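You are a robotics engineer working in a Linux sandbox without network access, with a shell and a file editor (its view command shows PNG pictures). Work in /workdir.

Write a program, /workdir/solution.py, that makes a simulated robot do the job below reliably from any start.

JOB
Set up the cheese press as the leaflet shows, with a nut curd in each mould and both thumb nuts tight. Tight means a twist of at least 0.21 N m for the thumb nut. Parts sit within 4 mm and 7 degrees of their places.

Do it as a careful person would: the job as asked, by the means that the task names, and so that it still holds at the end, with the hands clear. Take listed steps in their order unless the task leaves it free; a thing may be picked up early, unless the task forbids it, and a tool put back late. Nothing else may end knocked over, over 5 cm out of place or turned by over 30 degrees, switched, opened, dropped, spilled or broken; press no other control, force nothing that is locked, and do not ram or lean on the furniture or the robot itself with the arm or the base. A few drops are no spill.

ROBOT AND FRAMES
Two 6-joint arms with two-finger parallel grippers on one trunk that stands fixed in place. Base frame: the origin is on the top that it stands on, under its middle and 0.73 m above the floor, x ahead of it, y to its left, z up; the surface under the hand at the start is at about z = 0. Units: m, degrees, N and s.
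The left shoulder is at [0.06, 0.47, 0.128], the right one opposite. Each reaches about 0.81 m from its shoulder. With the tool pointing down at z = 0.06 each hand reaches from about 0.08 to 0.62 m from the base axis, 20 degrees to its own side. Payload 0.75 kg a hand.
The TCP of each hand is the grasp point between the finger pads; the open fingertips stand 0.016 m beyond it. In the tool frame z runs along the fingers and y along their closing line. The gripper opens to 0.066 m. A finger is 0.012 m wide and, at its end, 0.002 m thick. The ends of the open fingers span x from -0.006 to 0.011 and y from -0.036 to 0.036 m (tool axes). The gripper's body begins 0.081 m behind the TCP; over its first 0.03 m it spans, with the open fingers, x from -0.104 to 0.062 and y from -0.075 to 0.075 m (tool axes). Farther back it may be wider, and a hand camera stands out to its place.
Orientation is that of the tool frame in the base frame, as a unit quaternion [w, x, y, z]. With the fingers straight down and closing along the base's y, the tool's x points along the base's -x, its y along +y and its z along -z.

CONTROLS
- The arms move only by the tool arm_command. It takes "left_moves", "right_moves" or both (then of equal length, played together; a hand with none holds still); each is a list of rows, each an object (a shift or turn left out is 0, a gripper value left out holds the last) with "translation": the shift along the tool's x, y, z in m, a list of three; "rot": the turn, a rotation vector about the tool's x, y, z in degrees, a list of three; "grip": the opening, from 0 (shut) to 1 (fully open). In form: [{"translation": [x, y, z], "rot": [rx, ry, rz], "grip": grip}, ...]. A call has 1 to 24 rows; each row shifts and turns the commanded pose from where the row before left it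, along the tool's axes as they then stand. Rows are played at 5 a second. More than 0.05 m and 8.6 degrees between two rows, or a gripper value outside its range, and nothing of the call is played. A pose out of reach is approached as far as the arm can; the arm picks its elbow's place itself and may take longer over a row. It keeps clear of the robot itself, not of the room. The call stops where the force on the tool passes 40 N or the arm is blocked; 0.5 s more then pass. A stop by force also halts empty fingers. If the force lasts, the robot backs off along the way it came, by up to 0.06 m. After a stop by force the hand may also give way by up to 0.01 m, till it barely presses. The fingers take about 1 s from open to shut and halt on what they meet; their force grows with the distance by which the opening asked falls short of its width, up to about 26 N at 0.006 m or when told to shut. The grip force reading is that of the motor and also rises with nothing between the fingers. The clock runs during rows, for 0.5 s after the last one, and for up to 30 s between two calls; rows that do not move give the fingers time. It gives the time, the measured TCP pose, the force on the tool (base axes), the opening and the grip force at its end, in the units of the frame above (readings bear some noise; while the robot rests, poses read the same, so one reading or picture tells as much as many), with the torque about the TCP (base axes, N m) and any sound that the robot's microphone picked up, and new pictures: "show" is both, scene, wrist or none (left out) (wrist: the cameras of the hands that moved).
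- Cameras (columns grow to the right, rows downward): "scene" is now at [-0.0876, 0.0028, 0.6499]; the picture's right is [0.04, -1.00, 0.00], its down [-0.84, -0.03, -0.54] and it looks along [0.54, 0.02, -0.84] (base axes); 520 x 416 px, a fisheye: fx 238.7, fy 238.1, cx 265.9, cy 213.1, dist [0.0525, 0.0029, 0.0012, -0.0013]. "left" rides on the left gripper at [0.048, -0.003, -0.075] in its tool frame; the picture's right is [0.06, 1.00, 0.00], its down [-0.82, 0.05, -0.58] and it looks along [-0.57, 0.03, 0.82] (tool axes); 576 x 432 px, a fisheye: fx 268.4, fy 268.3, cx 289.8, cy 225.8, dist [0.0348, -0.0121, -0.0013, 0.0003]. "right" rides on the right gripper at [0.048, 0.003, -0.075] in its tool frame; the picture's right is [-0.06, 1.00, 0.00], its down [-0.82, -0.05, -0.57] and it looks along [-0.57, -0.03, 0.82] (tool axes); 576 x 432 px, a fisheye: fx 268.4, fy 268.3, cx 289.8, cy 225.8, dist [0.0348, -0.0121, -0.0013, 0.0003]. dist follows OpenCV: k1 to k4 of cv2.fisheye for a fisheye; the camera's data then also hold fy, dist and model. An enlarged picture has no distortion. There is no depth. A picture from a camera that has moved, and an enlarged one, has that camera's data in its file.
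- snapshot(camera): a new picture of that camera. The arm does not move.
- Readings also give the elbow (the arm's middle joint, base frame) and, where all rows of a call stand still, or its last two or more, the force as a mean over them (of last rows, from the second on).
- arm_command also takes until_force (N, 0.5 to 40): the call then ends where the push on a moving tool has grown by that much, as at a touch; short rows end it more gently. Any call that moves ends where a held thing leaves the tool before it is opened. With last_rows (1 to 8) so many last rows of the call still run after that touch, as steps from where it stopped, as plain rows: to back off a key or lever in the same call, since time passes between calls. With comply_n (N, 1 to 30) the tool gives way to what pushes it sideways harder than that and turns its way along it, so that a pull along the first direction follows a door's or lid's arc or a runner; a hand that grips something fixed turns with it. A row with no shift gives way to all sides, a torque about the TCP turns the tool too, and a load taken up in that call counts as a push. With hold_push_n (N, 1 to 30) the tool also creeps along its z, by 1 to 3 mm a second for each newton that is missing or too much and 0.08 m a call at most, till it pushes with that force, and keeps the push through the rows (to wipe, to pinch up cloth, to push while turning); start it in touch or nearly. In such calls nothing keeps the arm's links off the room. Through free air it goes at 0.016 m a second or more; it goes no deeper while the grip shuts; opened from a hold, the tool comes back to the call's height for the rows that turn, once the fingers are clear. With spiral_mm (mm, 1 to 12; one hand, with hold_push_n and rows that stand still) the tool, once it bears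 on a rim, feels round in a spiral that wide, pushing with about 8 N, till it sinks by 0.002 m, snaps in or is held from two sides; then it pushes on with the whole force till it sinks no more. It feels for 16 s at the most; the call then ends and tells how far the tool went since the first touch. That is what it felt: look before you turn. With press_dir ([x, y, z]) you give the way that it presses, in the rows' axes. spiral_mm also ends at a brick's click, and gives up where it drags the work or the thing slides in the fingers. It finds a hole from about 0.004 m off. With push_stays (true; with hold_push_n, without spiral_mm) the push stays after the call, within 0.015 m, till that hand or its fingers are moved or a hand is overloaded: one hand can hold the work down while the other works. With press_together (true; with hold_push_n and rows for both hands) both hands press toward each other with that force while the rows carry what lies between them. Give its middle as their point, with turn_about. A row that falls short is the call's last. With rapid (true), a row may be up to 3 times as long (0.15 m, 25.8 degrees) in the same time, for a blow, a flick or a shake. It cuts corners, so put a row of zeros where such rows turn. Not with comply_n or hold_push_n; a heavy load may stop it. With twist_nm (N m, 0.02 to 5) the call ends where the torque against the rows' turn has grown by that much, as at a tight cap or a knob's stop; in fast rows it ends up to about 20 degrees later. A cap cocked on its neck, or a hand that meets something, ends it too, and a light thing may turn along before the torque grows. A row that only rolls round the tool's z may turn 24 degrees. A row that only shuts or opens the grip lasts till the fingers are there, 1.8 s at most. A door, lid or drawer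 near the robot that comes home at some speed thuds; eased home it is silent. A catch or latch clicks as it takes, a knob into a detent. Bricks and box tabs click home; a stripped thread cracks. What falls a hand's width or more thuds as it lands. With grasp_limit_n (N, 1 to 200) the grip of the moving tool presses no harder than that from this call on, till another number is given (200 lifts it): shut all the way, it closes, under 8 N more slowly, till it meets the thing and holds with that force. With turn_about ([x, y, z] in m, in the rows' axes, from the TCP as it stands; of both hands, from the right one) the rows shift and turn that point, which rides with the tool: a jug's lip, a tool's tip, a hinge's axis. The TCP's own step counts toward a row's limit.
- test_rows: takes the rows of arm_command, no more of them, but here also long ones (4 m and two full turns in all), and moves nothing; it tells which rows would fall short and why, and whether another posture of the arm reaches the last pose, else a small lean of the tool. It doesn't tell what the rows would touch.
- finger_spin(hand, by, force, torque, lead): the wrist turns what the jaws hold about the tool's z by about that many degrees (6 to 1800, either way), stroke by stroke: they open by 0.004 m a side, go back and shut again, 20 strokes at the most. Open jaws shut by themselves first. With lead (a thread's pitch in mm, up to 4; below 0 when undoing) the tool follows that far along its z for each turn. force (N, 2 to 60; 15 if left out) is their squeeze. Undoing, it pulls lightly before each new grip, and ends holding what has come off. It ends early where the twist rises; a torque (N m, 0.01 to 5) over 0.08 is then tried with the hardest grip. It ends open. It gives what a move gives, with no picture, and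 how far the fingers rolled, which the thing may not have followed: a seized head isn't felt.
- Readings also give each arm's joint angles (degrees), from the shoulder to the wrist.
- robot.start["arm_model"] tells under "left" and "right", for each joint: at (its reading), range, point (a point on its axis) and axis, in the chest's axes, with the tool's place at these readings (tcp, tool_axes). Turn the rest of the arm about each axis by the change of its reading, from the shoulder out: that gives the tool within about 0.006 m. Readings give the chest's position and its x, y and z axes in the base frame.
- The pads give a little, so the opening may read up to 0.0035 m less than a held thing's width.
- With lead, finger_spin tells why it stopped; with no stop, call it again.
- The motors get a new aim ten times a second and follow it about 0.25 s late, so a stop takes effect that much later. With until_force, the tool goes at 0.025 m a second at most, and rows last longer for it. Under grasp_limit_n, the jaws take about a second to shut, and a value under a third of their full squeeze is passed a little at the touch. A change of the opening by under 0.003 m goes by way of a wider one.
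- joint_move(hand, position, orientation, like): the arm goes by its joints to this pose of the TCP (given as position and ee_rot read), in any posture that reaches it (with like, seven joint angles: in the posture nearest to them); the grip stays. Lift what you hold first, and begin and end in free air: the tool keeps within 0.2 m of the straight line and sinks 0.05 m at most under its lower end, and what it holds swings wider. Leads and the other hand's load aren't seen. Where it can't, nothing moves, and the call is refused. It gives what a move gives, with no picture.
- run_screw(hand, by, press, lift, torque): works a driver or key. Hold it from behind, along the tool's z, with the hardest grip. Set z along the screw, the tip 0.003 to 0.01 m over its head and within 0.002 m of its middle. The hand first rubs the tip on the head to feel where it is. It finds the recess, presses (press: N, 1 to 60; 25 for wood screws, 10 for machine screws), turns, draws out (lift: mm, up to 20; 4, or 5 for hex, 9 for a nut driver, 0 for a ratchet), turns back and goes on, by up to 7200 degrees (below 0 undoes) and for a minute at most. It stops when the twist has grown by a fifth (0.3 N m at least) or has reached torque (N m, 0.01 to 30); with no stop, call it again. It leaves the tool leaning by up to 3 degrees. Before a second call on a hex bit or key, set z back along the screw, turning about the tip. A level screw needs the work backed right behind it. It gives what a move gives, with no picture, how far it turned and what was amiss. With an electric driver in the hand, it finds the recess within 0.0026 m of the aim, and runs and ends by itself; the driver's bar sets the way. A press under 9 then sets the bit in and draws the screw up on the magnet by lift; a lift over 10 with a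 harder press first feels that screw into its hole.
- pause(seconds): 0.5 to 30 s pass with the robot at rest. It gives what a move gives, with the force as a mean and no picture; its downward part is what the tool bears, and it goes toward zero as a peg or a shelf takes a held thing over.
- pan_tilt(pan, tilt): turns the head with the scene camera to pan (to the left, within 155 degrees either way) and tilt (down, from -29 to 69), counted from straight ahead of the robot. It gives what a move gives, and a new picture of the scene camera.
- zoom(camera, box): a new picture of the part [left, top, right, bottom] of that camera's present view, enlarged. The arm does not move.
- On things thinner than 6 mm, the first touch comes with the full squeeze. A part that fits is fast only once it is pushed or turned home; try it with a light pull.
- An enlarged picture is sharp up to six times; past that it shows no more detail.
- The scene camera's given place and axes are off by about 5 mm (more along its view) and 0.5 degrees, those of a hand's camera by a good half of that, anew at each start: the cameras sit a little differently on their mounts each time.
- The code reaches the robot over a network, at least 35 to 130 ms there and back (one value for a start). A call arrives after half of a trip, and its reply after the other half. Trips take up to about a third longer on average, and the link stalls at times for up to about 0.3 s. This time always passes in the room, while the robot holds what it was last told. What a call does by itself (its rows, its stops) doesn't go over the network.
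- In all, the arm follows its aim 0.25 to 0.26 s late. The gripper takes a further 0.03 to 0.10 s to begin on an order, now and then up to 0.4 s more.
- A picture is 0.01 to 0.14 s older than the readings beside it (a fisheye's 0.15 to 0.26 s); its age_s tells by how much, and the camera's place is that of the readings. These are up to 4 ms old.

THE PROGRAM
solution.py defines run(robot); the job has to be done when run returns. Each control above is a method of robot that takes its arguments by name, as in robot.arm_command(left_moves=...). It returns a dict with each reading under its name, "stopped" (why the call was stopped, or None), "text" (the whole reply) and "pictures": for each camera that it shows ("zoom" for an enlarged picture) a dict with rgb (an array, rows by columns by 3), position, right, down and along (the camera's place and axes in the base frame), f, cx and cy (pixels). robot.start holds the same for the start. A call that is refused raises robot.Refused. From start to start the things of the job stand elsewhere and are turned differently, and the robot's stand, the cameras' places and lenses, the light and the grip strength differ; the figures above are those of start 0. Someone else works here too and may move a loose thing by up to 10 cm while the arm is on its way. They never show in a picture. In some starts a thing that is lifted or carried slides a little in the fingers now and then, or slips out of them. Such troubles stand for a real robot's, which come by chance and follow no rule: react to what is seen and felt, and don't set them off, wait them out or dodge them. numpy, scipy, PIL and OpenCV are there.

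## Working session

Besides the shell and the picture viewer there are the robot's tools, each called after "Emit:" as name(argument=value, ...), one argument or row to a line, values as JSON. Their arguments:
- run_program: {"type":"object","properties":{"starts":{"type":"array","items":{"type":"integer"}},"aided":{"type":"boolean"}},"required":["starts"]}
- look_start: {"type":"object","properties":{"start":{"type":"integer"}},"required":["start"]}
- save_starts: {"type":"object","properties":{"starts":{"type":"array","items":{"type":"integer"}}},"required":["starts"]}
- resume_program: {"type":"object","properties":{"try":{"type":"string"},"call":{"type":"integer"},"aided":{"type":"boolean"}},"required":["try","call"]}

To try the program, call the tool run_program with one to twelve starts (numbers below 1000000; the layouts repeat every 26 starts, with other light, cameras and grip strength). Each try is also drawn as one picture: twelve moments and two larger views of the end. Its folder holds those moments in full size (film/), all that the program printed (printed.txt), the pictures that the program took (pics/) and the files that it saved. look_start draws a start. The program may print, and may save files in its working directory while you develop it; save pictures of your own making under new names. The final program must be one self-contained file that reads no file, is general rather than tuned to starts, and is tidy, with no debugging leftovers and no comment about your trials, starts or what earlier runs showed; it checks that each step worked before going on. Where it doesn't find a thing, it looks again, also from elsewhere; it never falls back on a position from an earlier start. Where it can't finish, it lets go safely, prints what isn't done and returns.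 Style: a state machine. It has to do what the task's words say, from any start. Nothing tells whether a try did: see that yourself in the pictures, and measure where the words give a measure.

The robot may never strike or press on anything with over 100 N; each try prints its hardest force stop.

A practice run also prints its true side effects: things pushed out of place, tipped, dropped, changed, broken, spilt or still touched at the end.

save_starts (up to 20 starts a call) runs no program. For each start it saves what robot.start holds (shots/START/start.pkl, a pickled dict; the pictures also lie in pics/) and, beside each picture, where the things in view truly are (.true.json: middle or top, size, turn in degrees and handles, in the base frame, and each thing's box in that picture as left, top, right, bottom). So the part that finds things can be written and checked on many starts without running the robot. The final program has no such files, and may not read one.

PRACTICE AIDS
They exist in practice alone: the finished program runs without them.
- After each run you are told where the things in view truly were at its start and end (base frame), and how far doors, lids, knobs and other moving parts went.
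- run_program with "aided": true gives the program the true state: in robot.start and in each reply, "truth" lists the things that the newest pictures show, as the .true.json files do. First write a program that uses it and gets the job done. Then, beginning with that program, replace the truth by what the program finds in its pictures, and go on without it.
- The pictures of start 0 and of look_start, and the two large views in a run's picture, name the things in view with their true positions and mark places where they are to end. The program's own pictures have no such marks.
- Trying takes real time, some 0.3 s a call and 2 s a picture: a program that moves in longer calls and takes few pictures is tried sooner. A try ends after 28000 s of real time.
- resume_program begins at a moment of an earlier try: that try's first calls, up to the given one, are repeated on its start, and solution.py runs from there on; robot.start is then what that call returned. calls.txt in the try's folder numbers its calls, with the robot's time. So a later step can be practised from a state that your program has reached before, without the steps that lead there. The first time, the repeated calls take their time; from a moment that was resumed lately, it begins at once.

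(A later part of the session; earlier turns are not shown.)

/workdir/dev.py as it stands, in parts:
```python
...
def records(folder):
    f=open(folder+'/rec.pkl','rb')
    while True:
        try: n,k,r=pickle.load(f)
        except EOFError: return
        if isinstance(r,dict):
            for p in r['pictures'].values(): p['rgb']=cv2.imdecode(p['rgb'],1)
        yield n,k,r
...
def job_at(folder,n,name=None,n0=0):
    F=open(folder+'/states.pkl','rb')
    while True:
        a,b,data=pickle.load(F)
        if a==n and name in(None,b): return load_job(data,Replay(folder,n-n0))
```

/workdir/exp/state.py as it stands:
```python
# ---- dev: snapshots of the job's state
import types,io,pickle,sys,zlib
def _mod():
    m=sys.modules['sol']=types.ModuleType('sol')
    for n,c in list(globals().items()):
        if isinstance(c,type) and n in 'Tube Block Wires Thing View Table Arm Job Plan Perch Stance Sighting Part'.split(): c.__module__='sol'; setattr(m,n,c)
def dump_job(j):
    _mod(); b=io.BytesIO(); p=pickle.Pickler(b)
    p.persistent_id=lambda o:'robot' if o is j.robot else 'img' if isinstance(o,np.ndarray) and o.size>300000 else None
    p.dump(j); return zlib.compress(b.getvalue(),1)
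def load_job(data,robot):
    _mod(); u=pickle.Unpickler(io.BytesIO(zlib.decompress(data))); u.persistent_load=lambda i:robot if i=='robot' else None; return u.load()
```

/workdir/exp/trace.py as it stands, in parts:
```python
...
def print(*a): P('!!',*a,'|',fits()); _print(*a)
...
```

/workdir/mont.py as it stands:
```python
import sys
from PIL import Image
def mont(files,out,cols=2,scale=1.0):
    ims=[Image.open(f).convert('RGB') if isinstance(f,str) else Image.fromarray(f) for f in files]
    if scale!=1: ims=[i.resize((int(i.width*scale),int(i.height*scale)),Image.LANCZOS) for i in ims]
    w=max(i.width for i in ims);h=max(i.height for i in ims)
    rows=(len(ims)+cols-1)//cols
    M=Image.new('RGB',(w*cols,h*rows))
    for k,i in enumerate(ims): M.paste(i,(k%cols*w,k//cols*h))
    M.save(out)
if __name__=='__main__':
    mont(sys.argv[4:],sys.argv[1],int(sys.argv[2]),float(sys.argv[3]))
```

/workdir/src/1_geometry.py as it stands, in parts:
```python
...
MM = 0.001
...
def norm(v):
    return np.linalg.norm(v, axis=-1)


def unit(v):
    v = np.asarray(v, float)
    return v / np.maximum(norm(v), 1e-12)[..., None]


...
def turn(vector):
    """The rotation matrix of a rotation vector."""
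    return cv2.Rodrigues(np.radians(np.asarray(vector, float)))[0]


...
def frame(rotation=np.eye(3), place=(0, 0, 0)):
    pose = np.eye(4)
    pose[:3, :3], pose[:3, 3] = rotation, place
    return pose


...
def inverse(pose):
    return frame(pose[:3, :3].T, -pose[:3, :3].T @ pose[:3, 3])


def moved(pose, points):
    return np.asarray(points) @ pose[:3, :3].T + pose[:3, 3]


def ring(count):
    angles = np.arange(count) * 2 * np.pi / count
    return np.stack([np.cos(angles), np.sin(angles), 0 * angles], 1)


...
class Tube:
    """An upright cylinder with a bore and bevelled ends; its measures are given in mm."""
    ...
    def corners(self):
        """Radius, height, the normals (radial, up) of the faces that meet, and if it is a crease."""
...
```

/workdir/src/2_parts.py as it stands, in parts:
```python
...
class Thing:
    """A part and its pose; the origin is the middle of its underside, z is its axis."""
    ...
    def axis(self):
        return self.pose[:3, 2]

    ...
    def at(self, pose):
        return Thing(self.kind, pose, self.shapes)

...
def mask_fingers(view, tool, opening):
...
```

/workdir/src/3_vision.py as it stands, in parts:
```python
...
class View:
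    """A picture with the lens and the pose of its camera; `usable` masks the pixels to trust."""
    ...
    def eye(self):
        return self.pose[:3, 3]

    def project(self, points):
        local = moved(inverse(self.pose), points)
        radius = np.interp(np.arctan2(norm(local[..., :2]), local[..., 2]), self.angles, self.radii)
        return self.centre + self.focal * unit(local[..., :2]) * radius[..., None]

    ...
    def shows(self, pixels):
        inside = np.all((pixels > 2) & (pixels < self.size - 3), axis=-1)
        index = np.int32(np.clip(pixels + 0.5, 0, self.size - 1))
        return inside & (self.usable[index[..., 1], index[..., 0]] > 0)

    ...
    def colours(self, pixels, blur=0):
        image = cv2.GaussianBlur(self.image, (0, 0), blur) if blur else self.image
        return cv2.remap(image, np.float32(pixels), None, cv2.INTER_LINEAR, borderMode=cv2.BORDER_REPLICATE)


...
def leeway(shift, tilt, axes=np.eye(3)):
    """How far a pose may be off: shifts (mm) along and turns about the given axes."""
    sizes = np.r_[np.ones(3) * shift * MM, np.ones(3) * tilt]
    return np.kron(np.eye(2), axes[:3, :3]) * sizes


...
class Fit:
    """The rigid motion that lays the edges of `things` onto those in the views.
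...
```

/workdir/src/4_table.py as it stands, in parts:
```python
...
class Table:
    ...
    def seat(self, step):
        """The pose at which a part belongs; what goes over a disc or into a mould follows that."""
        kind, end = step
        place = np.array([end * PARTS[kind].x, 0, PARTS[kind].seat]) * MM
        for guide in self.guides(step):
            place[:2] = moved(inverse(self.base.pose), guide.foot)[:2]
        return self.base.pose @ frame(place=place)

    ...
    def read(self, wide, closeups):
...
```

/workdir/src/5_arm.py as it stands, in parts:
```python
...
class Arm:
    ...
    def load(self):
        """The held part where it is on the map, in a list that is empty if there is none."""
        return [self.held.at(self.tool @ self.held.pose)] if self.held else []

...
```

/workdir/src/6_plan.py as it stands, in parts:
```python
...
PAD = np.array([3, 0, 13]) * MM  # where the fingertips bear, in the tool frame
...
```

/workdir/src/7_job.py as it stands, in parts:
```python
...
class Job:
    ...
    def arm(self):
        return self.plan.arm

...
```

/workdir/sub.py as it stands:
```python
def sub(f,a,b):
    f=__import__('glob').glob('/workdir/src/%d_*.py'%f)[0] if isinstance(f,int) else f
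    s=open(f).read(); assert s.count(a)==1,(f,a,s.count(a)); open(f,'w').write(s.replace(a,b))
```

View /workdir/v/a.png

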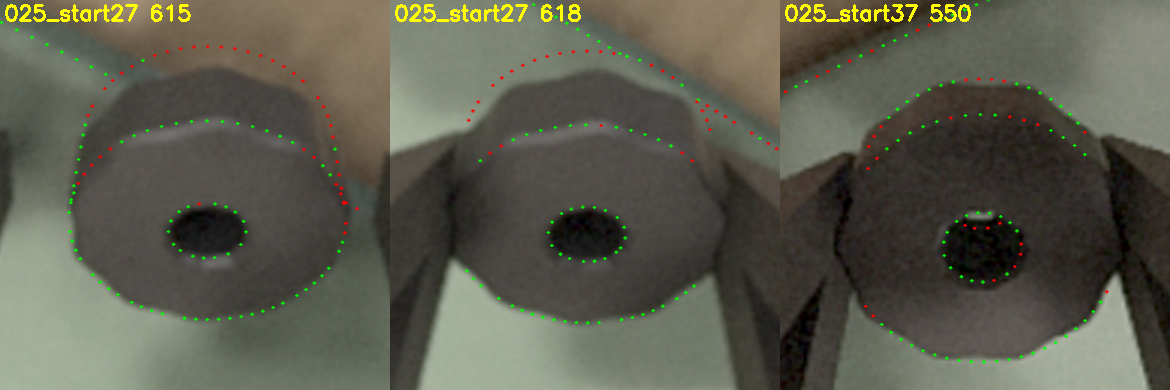

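```bash
cd /workdir && python3 - <<'E'
from sub import sub
sub(1,'''    """An upright cylinder with a bore and bevelled ends; its measures are given in mm."""

    def __init__(self, radius, low, high, bore=0, bevels=(0, 0), x=0, outside=True):
        self.radius, self.low, self.high, self.bore = radius * MM, low * MM, high * MM, bore * MM
        self.bevels, self.centre, self.outside = np.array(bevels) * MM, X * x * MM, outside
''','''    """An upright cylinder or prism with a bore and bevelled ends; its measures are given in mm."""

    def __init__(self, radius, low, high, bore=0, bevels=(0, 0), x=0, outside=True, sides=60):
        self.radius, self.low, self.high, self.bore = radius * MM, low * MM, high * MM, bore * MM
        self.bevels, self.centre, self.outside = np.array(bevels) * MM, X * x * MM, outside
        self.radial = ring(60)
        self.facets = np.repeat(unit(self.radial.reshape(sides, -1, 3).sum(1)), 60 // sides, axis=0)
''')
sub(1,'''        radial = ring(64)
        rows = []
        for radius, height, first, second, crease in self.corners():
            points = radius * radial + height * Z
''','''        rows = []
        for radius, height, first, second, crease in self.corners():
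            radial = self.facets if first[0] > 0 else self.radial
            points = radius * self.radial / (self.radial * radial).sum(1, keepdims=True) + height * Z
''')
sub(2,'Tube(15.7, 0, 16, bore=4.4, bevels=(1, 1))','Tube(15.2, 0, 16, bore=4.4, bevels=(1, 1), sides=10)')
sub(3,'''            if self.count < 8:
                self.motion, self.support, self.variance, self.strain = np.eye(4), 0.0, spread @ spread.T, 0.0
''','''            if self.count < 8:
                self.motion, self.support, self.variance = np.eye(4), 0.0, spread @ spread.T
''')
sub(3,'''        self.found = found
''','')
sub(3,'''        self.strain = float(norm(state))
''','')
sub(3,'''            self.probes = [Probes''','''            probes = [Probes''')
sub(3,'for p in self.probes','for p in probes')
sub(3,'''        return trials[best], found[best], stiffness[best]
''','''        return trials[best], found[best], stiffness[best]


def fitted(views, thing, spread, pivot, others, starts):
    """The fit of one thing, and the thing as fitted. A nut is tried in several turns, for its facets."""
    guesses = [thing.at(thing.pose @ frame(turn(Z * yaw))) for yaw in range(0, 36, 6 if thing.kind == "nut" else 36)]
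    fits = [(Fit(views, [guess], spread, pivot, others, starts), guess) for guess in guesses]
    fit, guess = max(fits, key=lambda pair: pair[0].support)
    return fit, guess.at(fit.motion @ guess.pose)
''')
E
cat > exp/t9.py <<'E'
exec(open('dev.py').read())
# nut views at the pick (resting flat) and in the hand
out=[]
for d in sorted(glob.glob('runs/02[45]_*')):
    F=open(d+'/states.pkl','rb'); W={}
    while True:
        try: a,b,data=pickle.load(F)
        except EOFError: break
        if b in('grasp','carry','lower'):
            j=load_job(data,None)
            if j.kind=='nut': W[a]=(b,j)
    if not W: continue
    for i,(n,k,r) in enumerate(records(d)):
        if i in W and n=='snapshot':
            b,j=W[i]; arm=j.arm; p=j.plan.part if b=='grasp' else arm.load[0]
            out.append((d[5:],i,b,r['pictures'][arm.side],arm.tool,arm.mount,arm.opening,p.pose))
        if i>max(W): break
pickle.dump(out,open('exp/nuts.pkl','wb')); print(len(out))
E
time python3 exp/t9.py
cat > exp/t10.py <<'E'
exec(open('dev.py').read())
D=[]
for d,i,b,pic,tool,mount,op,pose in pickle.load(open('exp/nuts.pkl','rb')):
    if b=='grasp' and pose[2,2]>.999:
        v=View(pic); v.pose=tool@mount; mask_fingers(v,tool,op); D.append((v,pose))
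D=D[::2]; print(len(D))
for r,bore,b0,b1 in [(15.2,4.4,1,1),(15.0,4.4,1,1),(15.4,4.4,1,1),(15.6,4.4,1,1),(15.2,4.2,1,1),(15.2,4.0,1,1),(15.2,4.2,.6,.6),(15.2,4.2,1.4,1.4),(15.2,4.2,0,0)]:
    S=[];dz=[]
    for v,pose in D:
        t=Thing('nut',pose,[Tube(r,0,16,bore=bore,bevels=(b0,b1),sides=10)]); f,q=fitted([v],t,leeway([1,1,1.5],[.1,.1,2]),t.middle,[],10); S.append(f.support); dz.append((q.foot-t.foot)[2]*1000)
    print(r,bore,b0,b1,'%.3f'%np.mean(S),'%.2f %.2f'%(np.median(dz),np.std(dz)))
E
python3 exp/t10.py
```

```text
93
13
15.2 4.4 1 1 0.629 1.24 1.11
15.0 4.4 1 1 0.609 1.85 1.04
15.4 4.4 1 1 0.637 0.82 1.11
15.6 4.4 1 1 0.639 0.11 0.96
15.2 4.2 1 1 0.637 1.41 1.03
15.2 4.0 1 1 0.624 1.38 1.09
15.2 4.2 0.6 0.6 0.633 1.08 1.22
15.2 4.2 1.4 1.4 0.626 1.23 0.97
15.2 4.2 0 0 0.636 0.73 1.07
real	0m39.716s
user	0m38.544s
sys	0m0.956s
```

```bash
cd /workdir && cat > exp/t11.py <<'E'
exec(open('dev.py').read())
ims=[]
for d,i,b,pic,tool,mount,op,pose in pickle.load(open('exp/nuts.pkl','rb')):
    if b=='grasp' and pose[2,2]>.999:
        v=View(pic); v.pose=tool@mount
        g=np.mgrid[-22:22:300j,-22:22:300j,16:17].transpose(1,2,3,0)[:,:,0]*MM
        im=np.uint8(np.clip(255*(v.colours(v.project(moved(pose,g)))/160)**.6,0,255)); 
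        for r in(16,4):
            for p in ring(36): cv2.circle(im,tuple(np.int32(149.5+p[:2]*r*299/44)),1,(255,255,0),-1)
        ims.append(im)
mont(ims[::3][:8],'v/a.png',4,1)
E
python3 exp/t11.py
```

```text
(no output)
```

View /workdir/v/a.png

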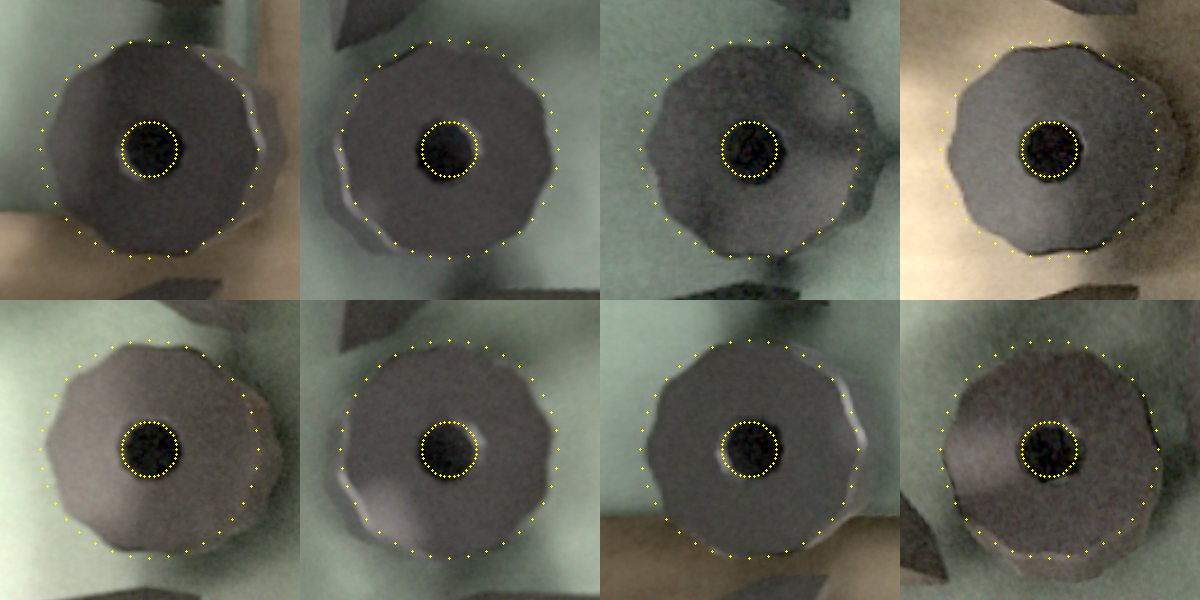

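```bash
cd /workdir && cat > exp/t10.py <<'E'
exec(open('dev.py').read())
D=[]
for d,i,b,pic,tool,mount,op,pose in pickle.load(open('exp/nuts.pkl','rb')):
    if b=='grasp': ref=inverse(tool)@pose; ref[1,3]=0
    else:
        v=View(pic); v.pose=mount; mask_fingers(v,np.eye(4),op); D.append((d,i,v,ref))
D=[x for k,x in enumerate(D) if k%2==0 or x[1] in(618,623)]
for name,sh in [('round',Tube(15.7,0,16,bore=4.4,bevels=(1,1))),('15.2',Tube(15.2,0,16,bore=4.3,bevels=(.5,.5),sides=10)),('15.45',Tube(15.45,0,16,bore=4.3,bevels=(.7,.7),sides=10)),('15.3b',Tube(15.3,0,16,bore=4.3,bevels=(1.2,.5),sides=10))]:
    R=[]
    for d,i,v,ref in D:
        t=Thing('nut',ref,[sh]); f,q=fitted([v],t,leeway([1,.5,5],[1,7,1]),PAD,[],60)
        R.append([f.support,*(q.foot-t.foot)*1000,np.degrees(q.axis[0]-t.axis[0])])
        if d=='025_start27' and i in(618,623): print('   ',i,np.array(R.pop()))
    R=np.array(R); print(name,len(R),np.median(R,0),np.percentile(np.abs(R-np.median(R,0)),[68,95],axis=0).tolist().__repr__()[:0],np.percentile(np.abs(R-np.median(R,0)),68,axis=0),np.abs(R-np.median(R,0)).max(0))
E
time python3 exp/t10.py
```

```text
    618 [ 0.6  -1.18 -0.15  0.89  0.78]
    623 [ 0.56 -2.12 -0.26  2.12  1.91]
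round 32 [ 0.61 -0.97 -0.12  0.34  1.47]  [0.05 0.98 0.14 1.22 2.12] [0.08 1.77 0.6  2.59 5.32]
    618 [ 0.63 -0.61 -0.25  0.3   1.48]
    623 [ 0.64  0.97 -0.37 -1.6  -0.4 ]
15.2 32 [ 0.67 -0.69 -0.1   0.06  1.41]  [0.05 0.78 0.17 0.84 1.84] [0.1  1.28 0.5  2.38 5.73]
    618 [ 0.66 -0.64 -0.27  0.42  0.57]
    623 [ 0.62 -0.04 -0.32 -0.28 -0.09]
15.45 32 [ 0.67 -1.1  -0.1   0.61  0.93]  [0.05 0.94 0.19 1.11 2.52] [0.11 1.6  0.4  2.51 6.09]
    618 [ 0.64 -0.34 -0.28  0.12  0.75]
    623 [ 0.62  0.27 -0.34 -0.62  0.13]
15.3b 32 [ 0.66 -0.77 -0.08  0.2   0.86]  [0.05 0.9  0.15 0.95 2.5 ] [0.09 1.59 0.4  2.46 6.08]
real	0m17.563s
user	0m17.071s
sys	0m0.662s
```

```bash
cd /workdir && python3 - <<'E'
s=open('exp/t10.py').read()
a=s.index("for name,sh in"); b=s.index("\n",a)
open('exp/t10.py','w').write(s[:a]+"for name,sh in [((r,lo),Tube(r,lo,16,bore=4.3,bevels=(.6,.6),sides=10)) for r,lo in [(15.3,2),(15.3,3),(15.3,4),(15.3,5),(15.3,6),(15.1,4),(15.1,5)]]:"+s[b:])
E
python3 exp/t10.py; python3 - <<'E'
exec(open('dev.py').read())
R=list(itertools.islice(records('runs/025_start37'),12)); ims=[r['pictures']['zoom']['rgb'] for n,k,r in R if n=='zoom']
j=job_at('runs/025_start37',13,'reach'); out=[]
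for i,(n,k,r) in enumerate(records('runs/025_start37')):
    if i>560 and n=='snapshot':
        v=View(r['pictures'][k['camera']])
        for e in(-1,1):
            p=j.table.seat(('nut',e))[:3,3]; px=v.project(p); d=v.eye-p; el=np.degrees(np.arctan2(d[2],norm(d[:2])))
            if v.shows(px) and el<25: x,y=np.int32(np.clip(px,40,[536,392])); out.append(cv2.resize(np.uint8(255*(v.image[y-40:y+40,x-40:x+40]/255)**.6),None,fx=3,fy=3,interpolation=cv2.INTER_CUBIC))
mont(out[::max(1,len(out)//8)][:8],'v/a.png',4,1)
E
```

```text
    618 [ 0.66 -1.83 -0.11  1.9   2.49]
    623 [ 0.72 -2.95 -0.17  3.52  0.29]
(15.3, 2) 32 [ 0.7  -0.81 -0.11 -0.04  0.59]  [0.04 1.01 0.14 1.32 2.49] [0.12 2.22 0.25 3.49 7.09]
    618 [ 0.76 -1.95 -0.21  2.19 -0.65]
    623 [ 0.76 -1.71 -0.23  1.92 -1.  ]
(15.3, 3) 32 [ 0.74 -0.58 -0.09 -0.35  1.5 ]  [0.04 1.04 0.16 1.43 2.43] [0.08 1.87 0.3  2.74 6.04]
    618 [ 0.84 -1.86 -0.24  1.87  2.49]
    623 [ 0.8  -0.53 -0.3   0.41 -2.15]
(15.3, 4) 32 [ 0.76 -0.09 -0.09 -0.83  1.49]  [0.04 0.68 0.16 1.13 3.26] [0.08 2.02 0.31 2.64 5.46]
    618 [ 0.88 -0.69 -0.28  0.41  1.14]
    623 [ 0.82 -0.62 -0.28  0.42  1.03]
(15.3, 5) 32 [ 0.76  0.51 -0.06 -1.44  0.94]  [0.05 0.92 0.21 1.32 0.56] [0.11 1.57 0.3  2.07 5.24]
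    618 [ 0.86  0.56 -0.37 -1.21 -0.19]
    623 [ 0.8   0.53 -0.39 -1.09 -0.11]
(15.3, 6) 32 [ 0.75  1.2  -0.08 -2.05 -0.04]  [0.03 0.63 0.24 0.88 0.4 ] [0.12 1.17 0.34 2.14 5.4 ]
    618 [ 0.81 -1.43 -0.25  1.09  2.65]
    623 [ 0.8  -0.13 -0.3  -0.34 -1.96]
(15.1, 4) 32 [ 0.75  0.35 -0.1  -1.73  1.75]  [0.04 0.64 0.2  1.19 2.31] [0.09 2.04 0.31 2.82 5.31]
    618 [ 0.85 -0.36 -0.28 -0.25  1.45]
    623 [ 0.79 -0.27 -0.28 -0.27  1.28]
(15.1, 5) 32 [ 0.75  0.98 -0.08 -2.25  1.15]  [0.04 0.91 0.23 1.41 0.55] [0.11 1.66 0.35 2.1  5.11]
```

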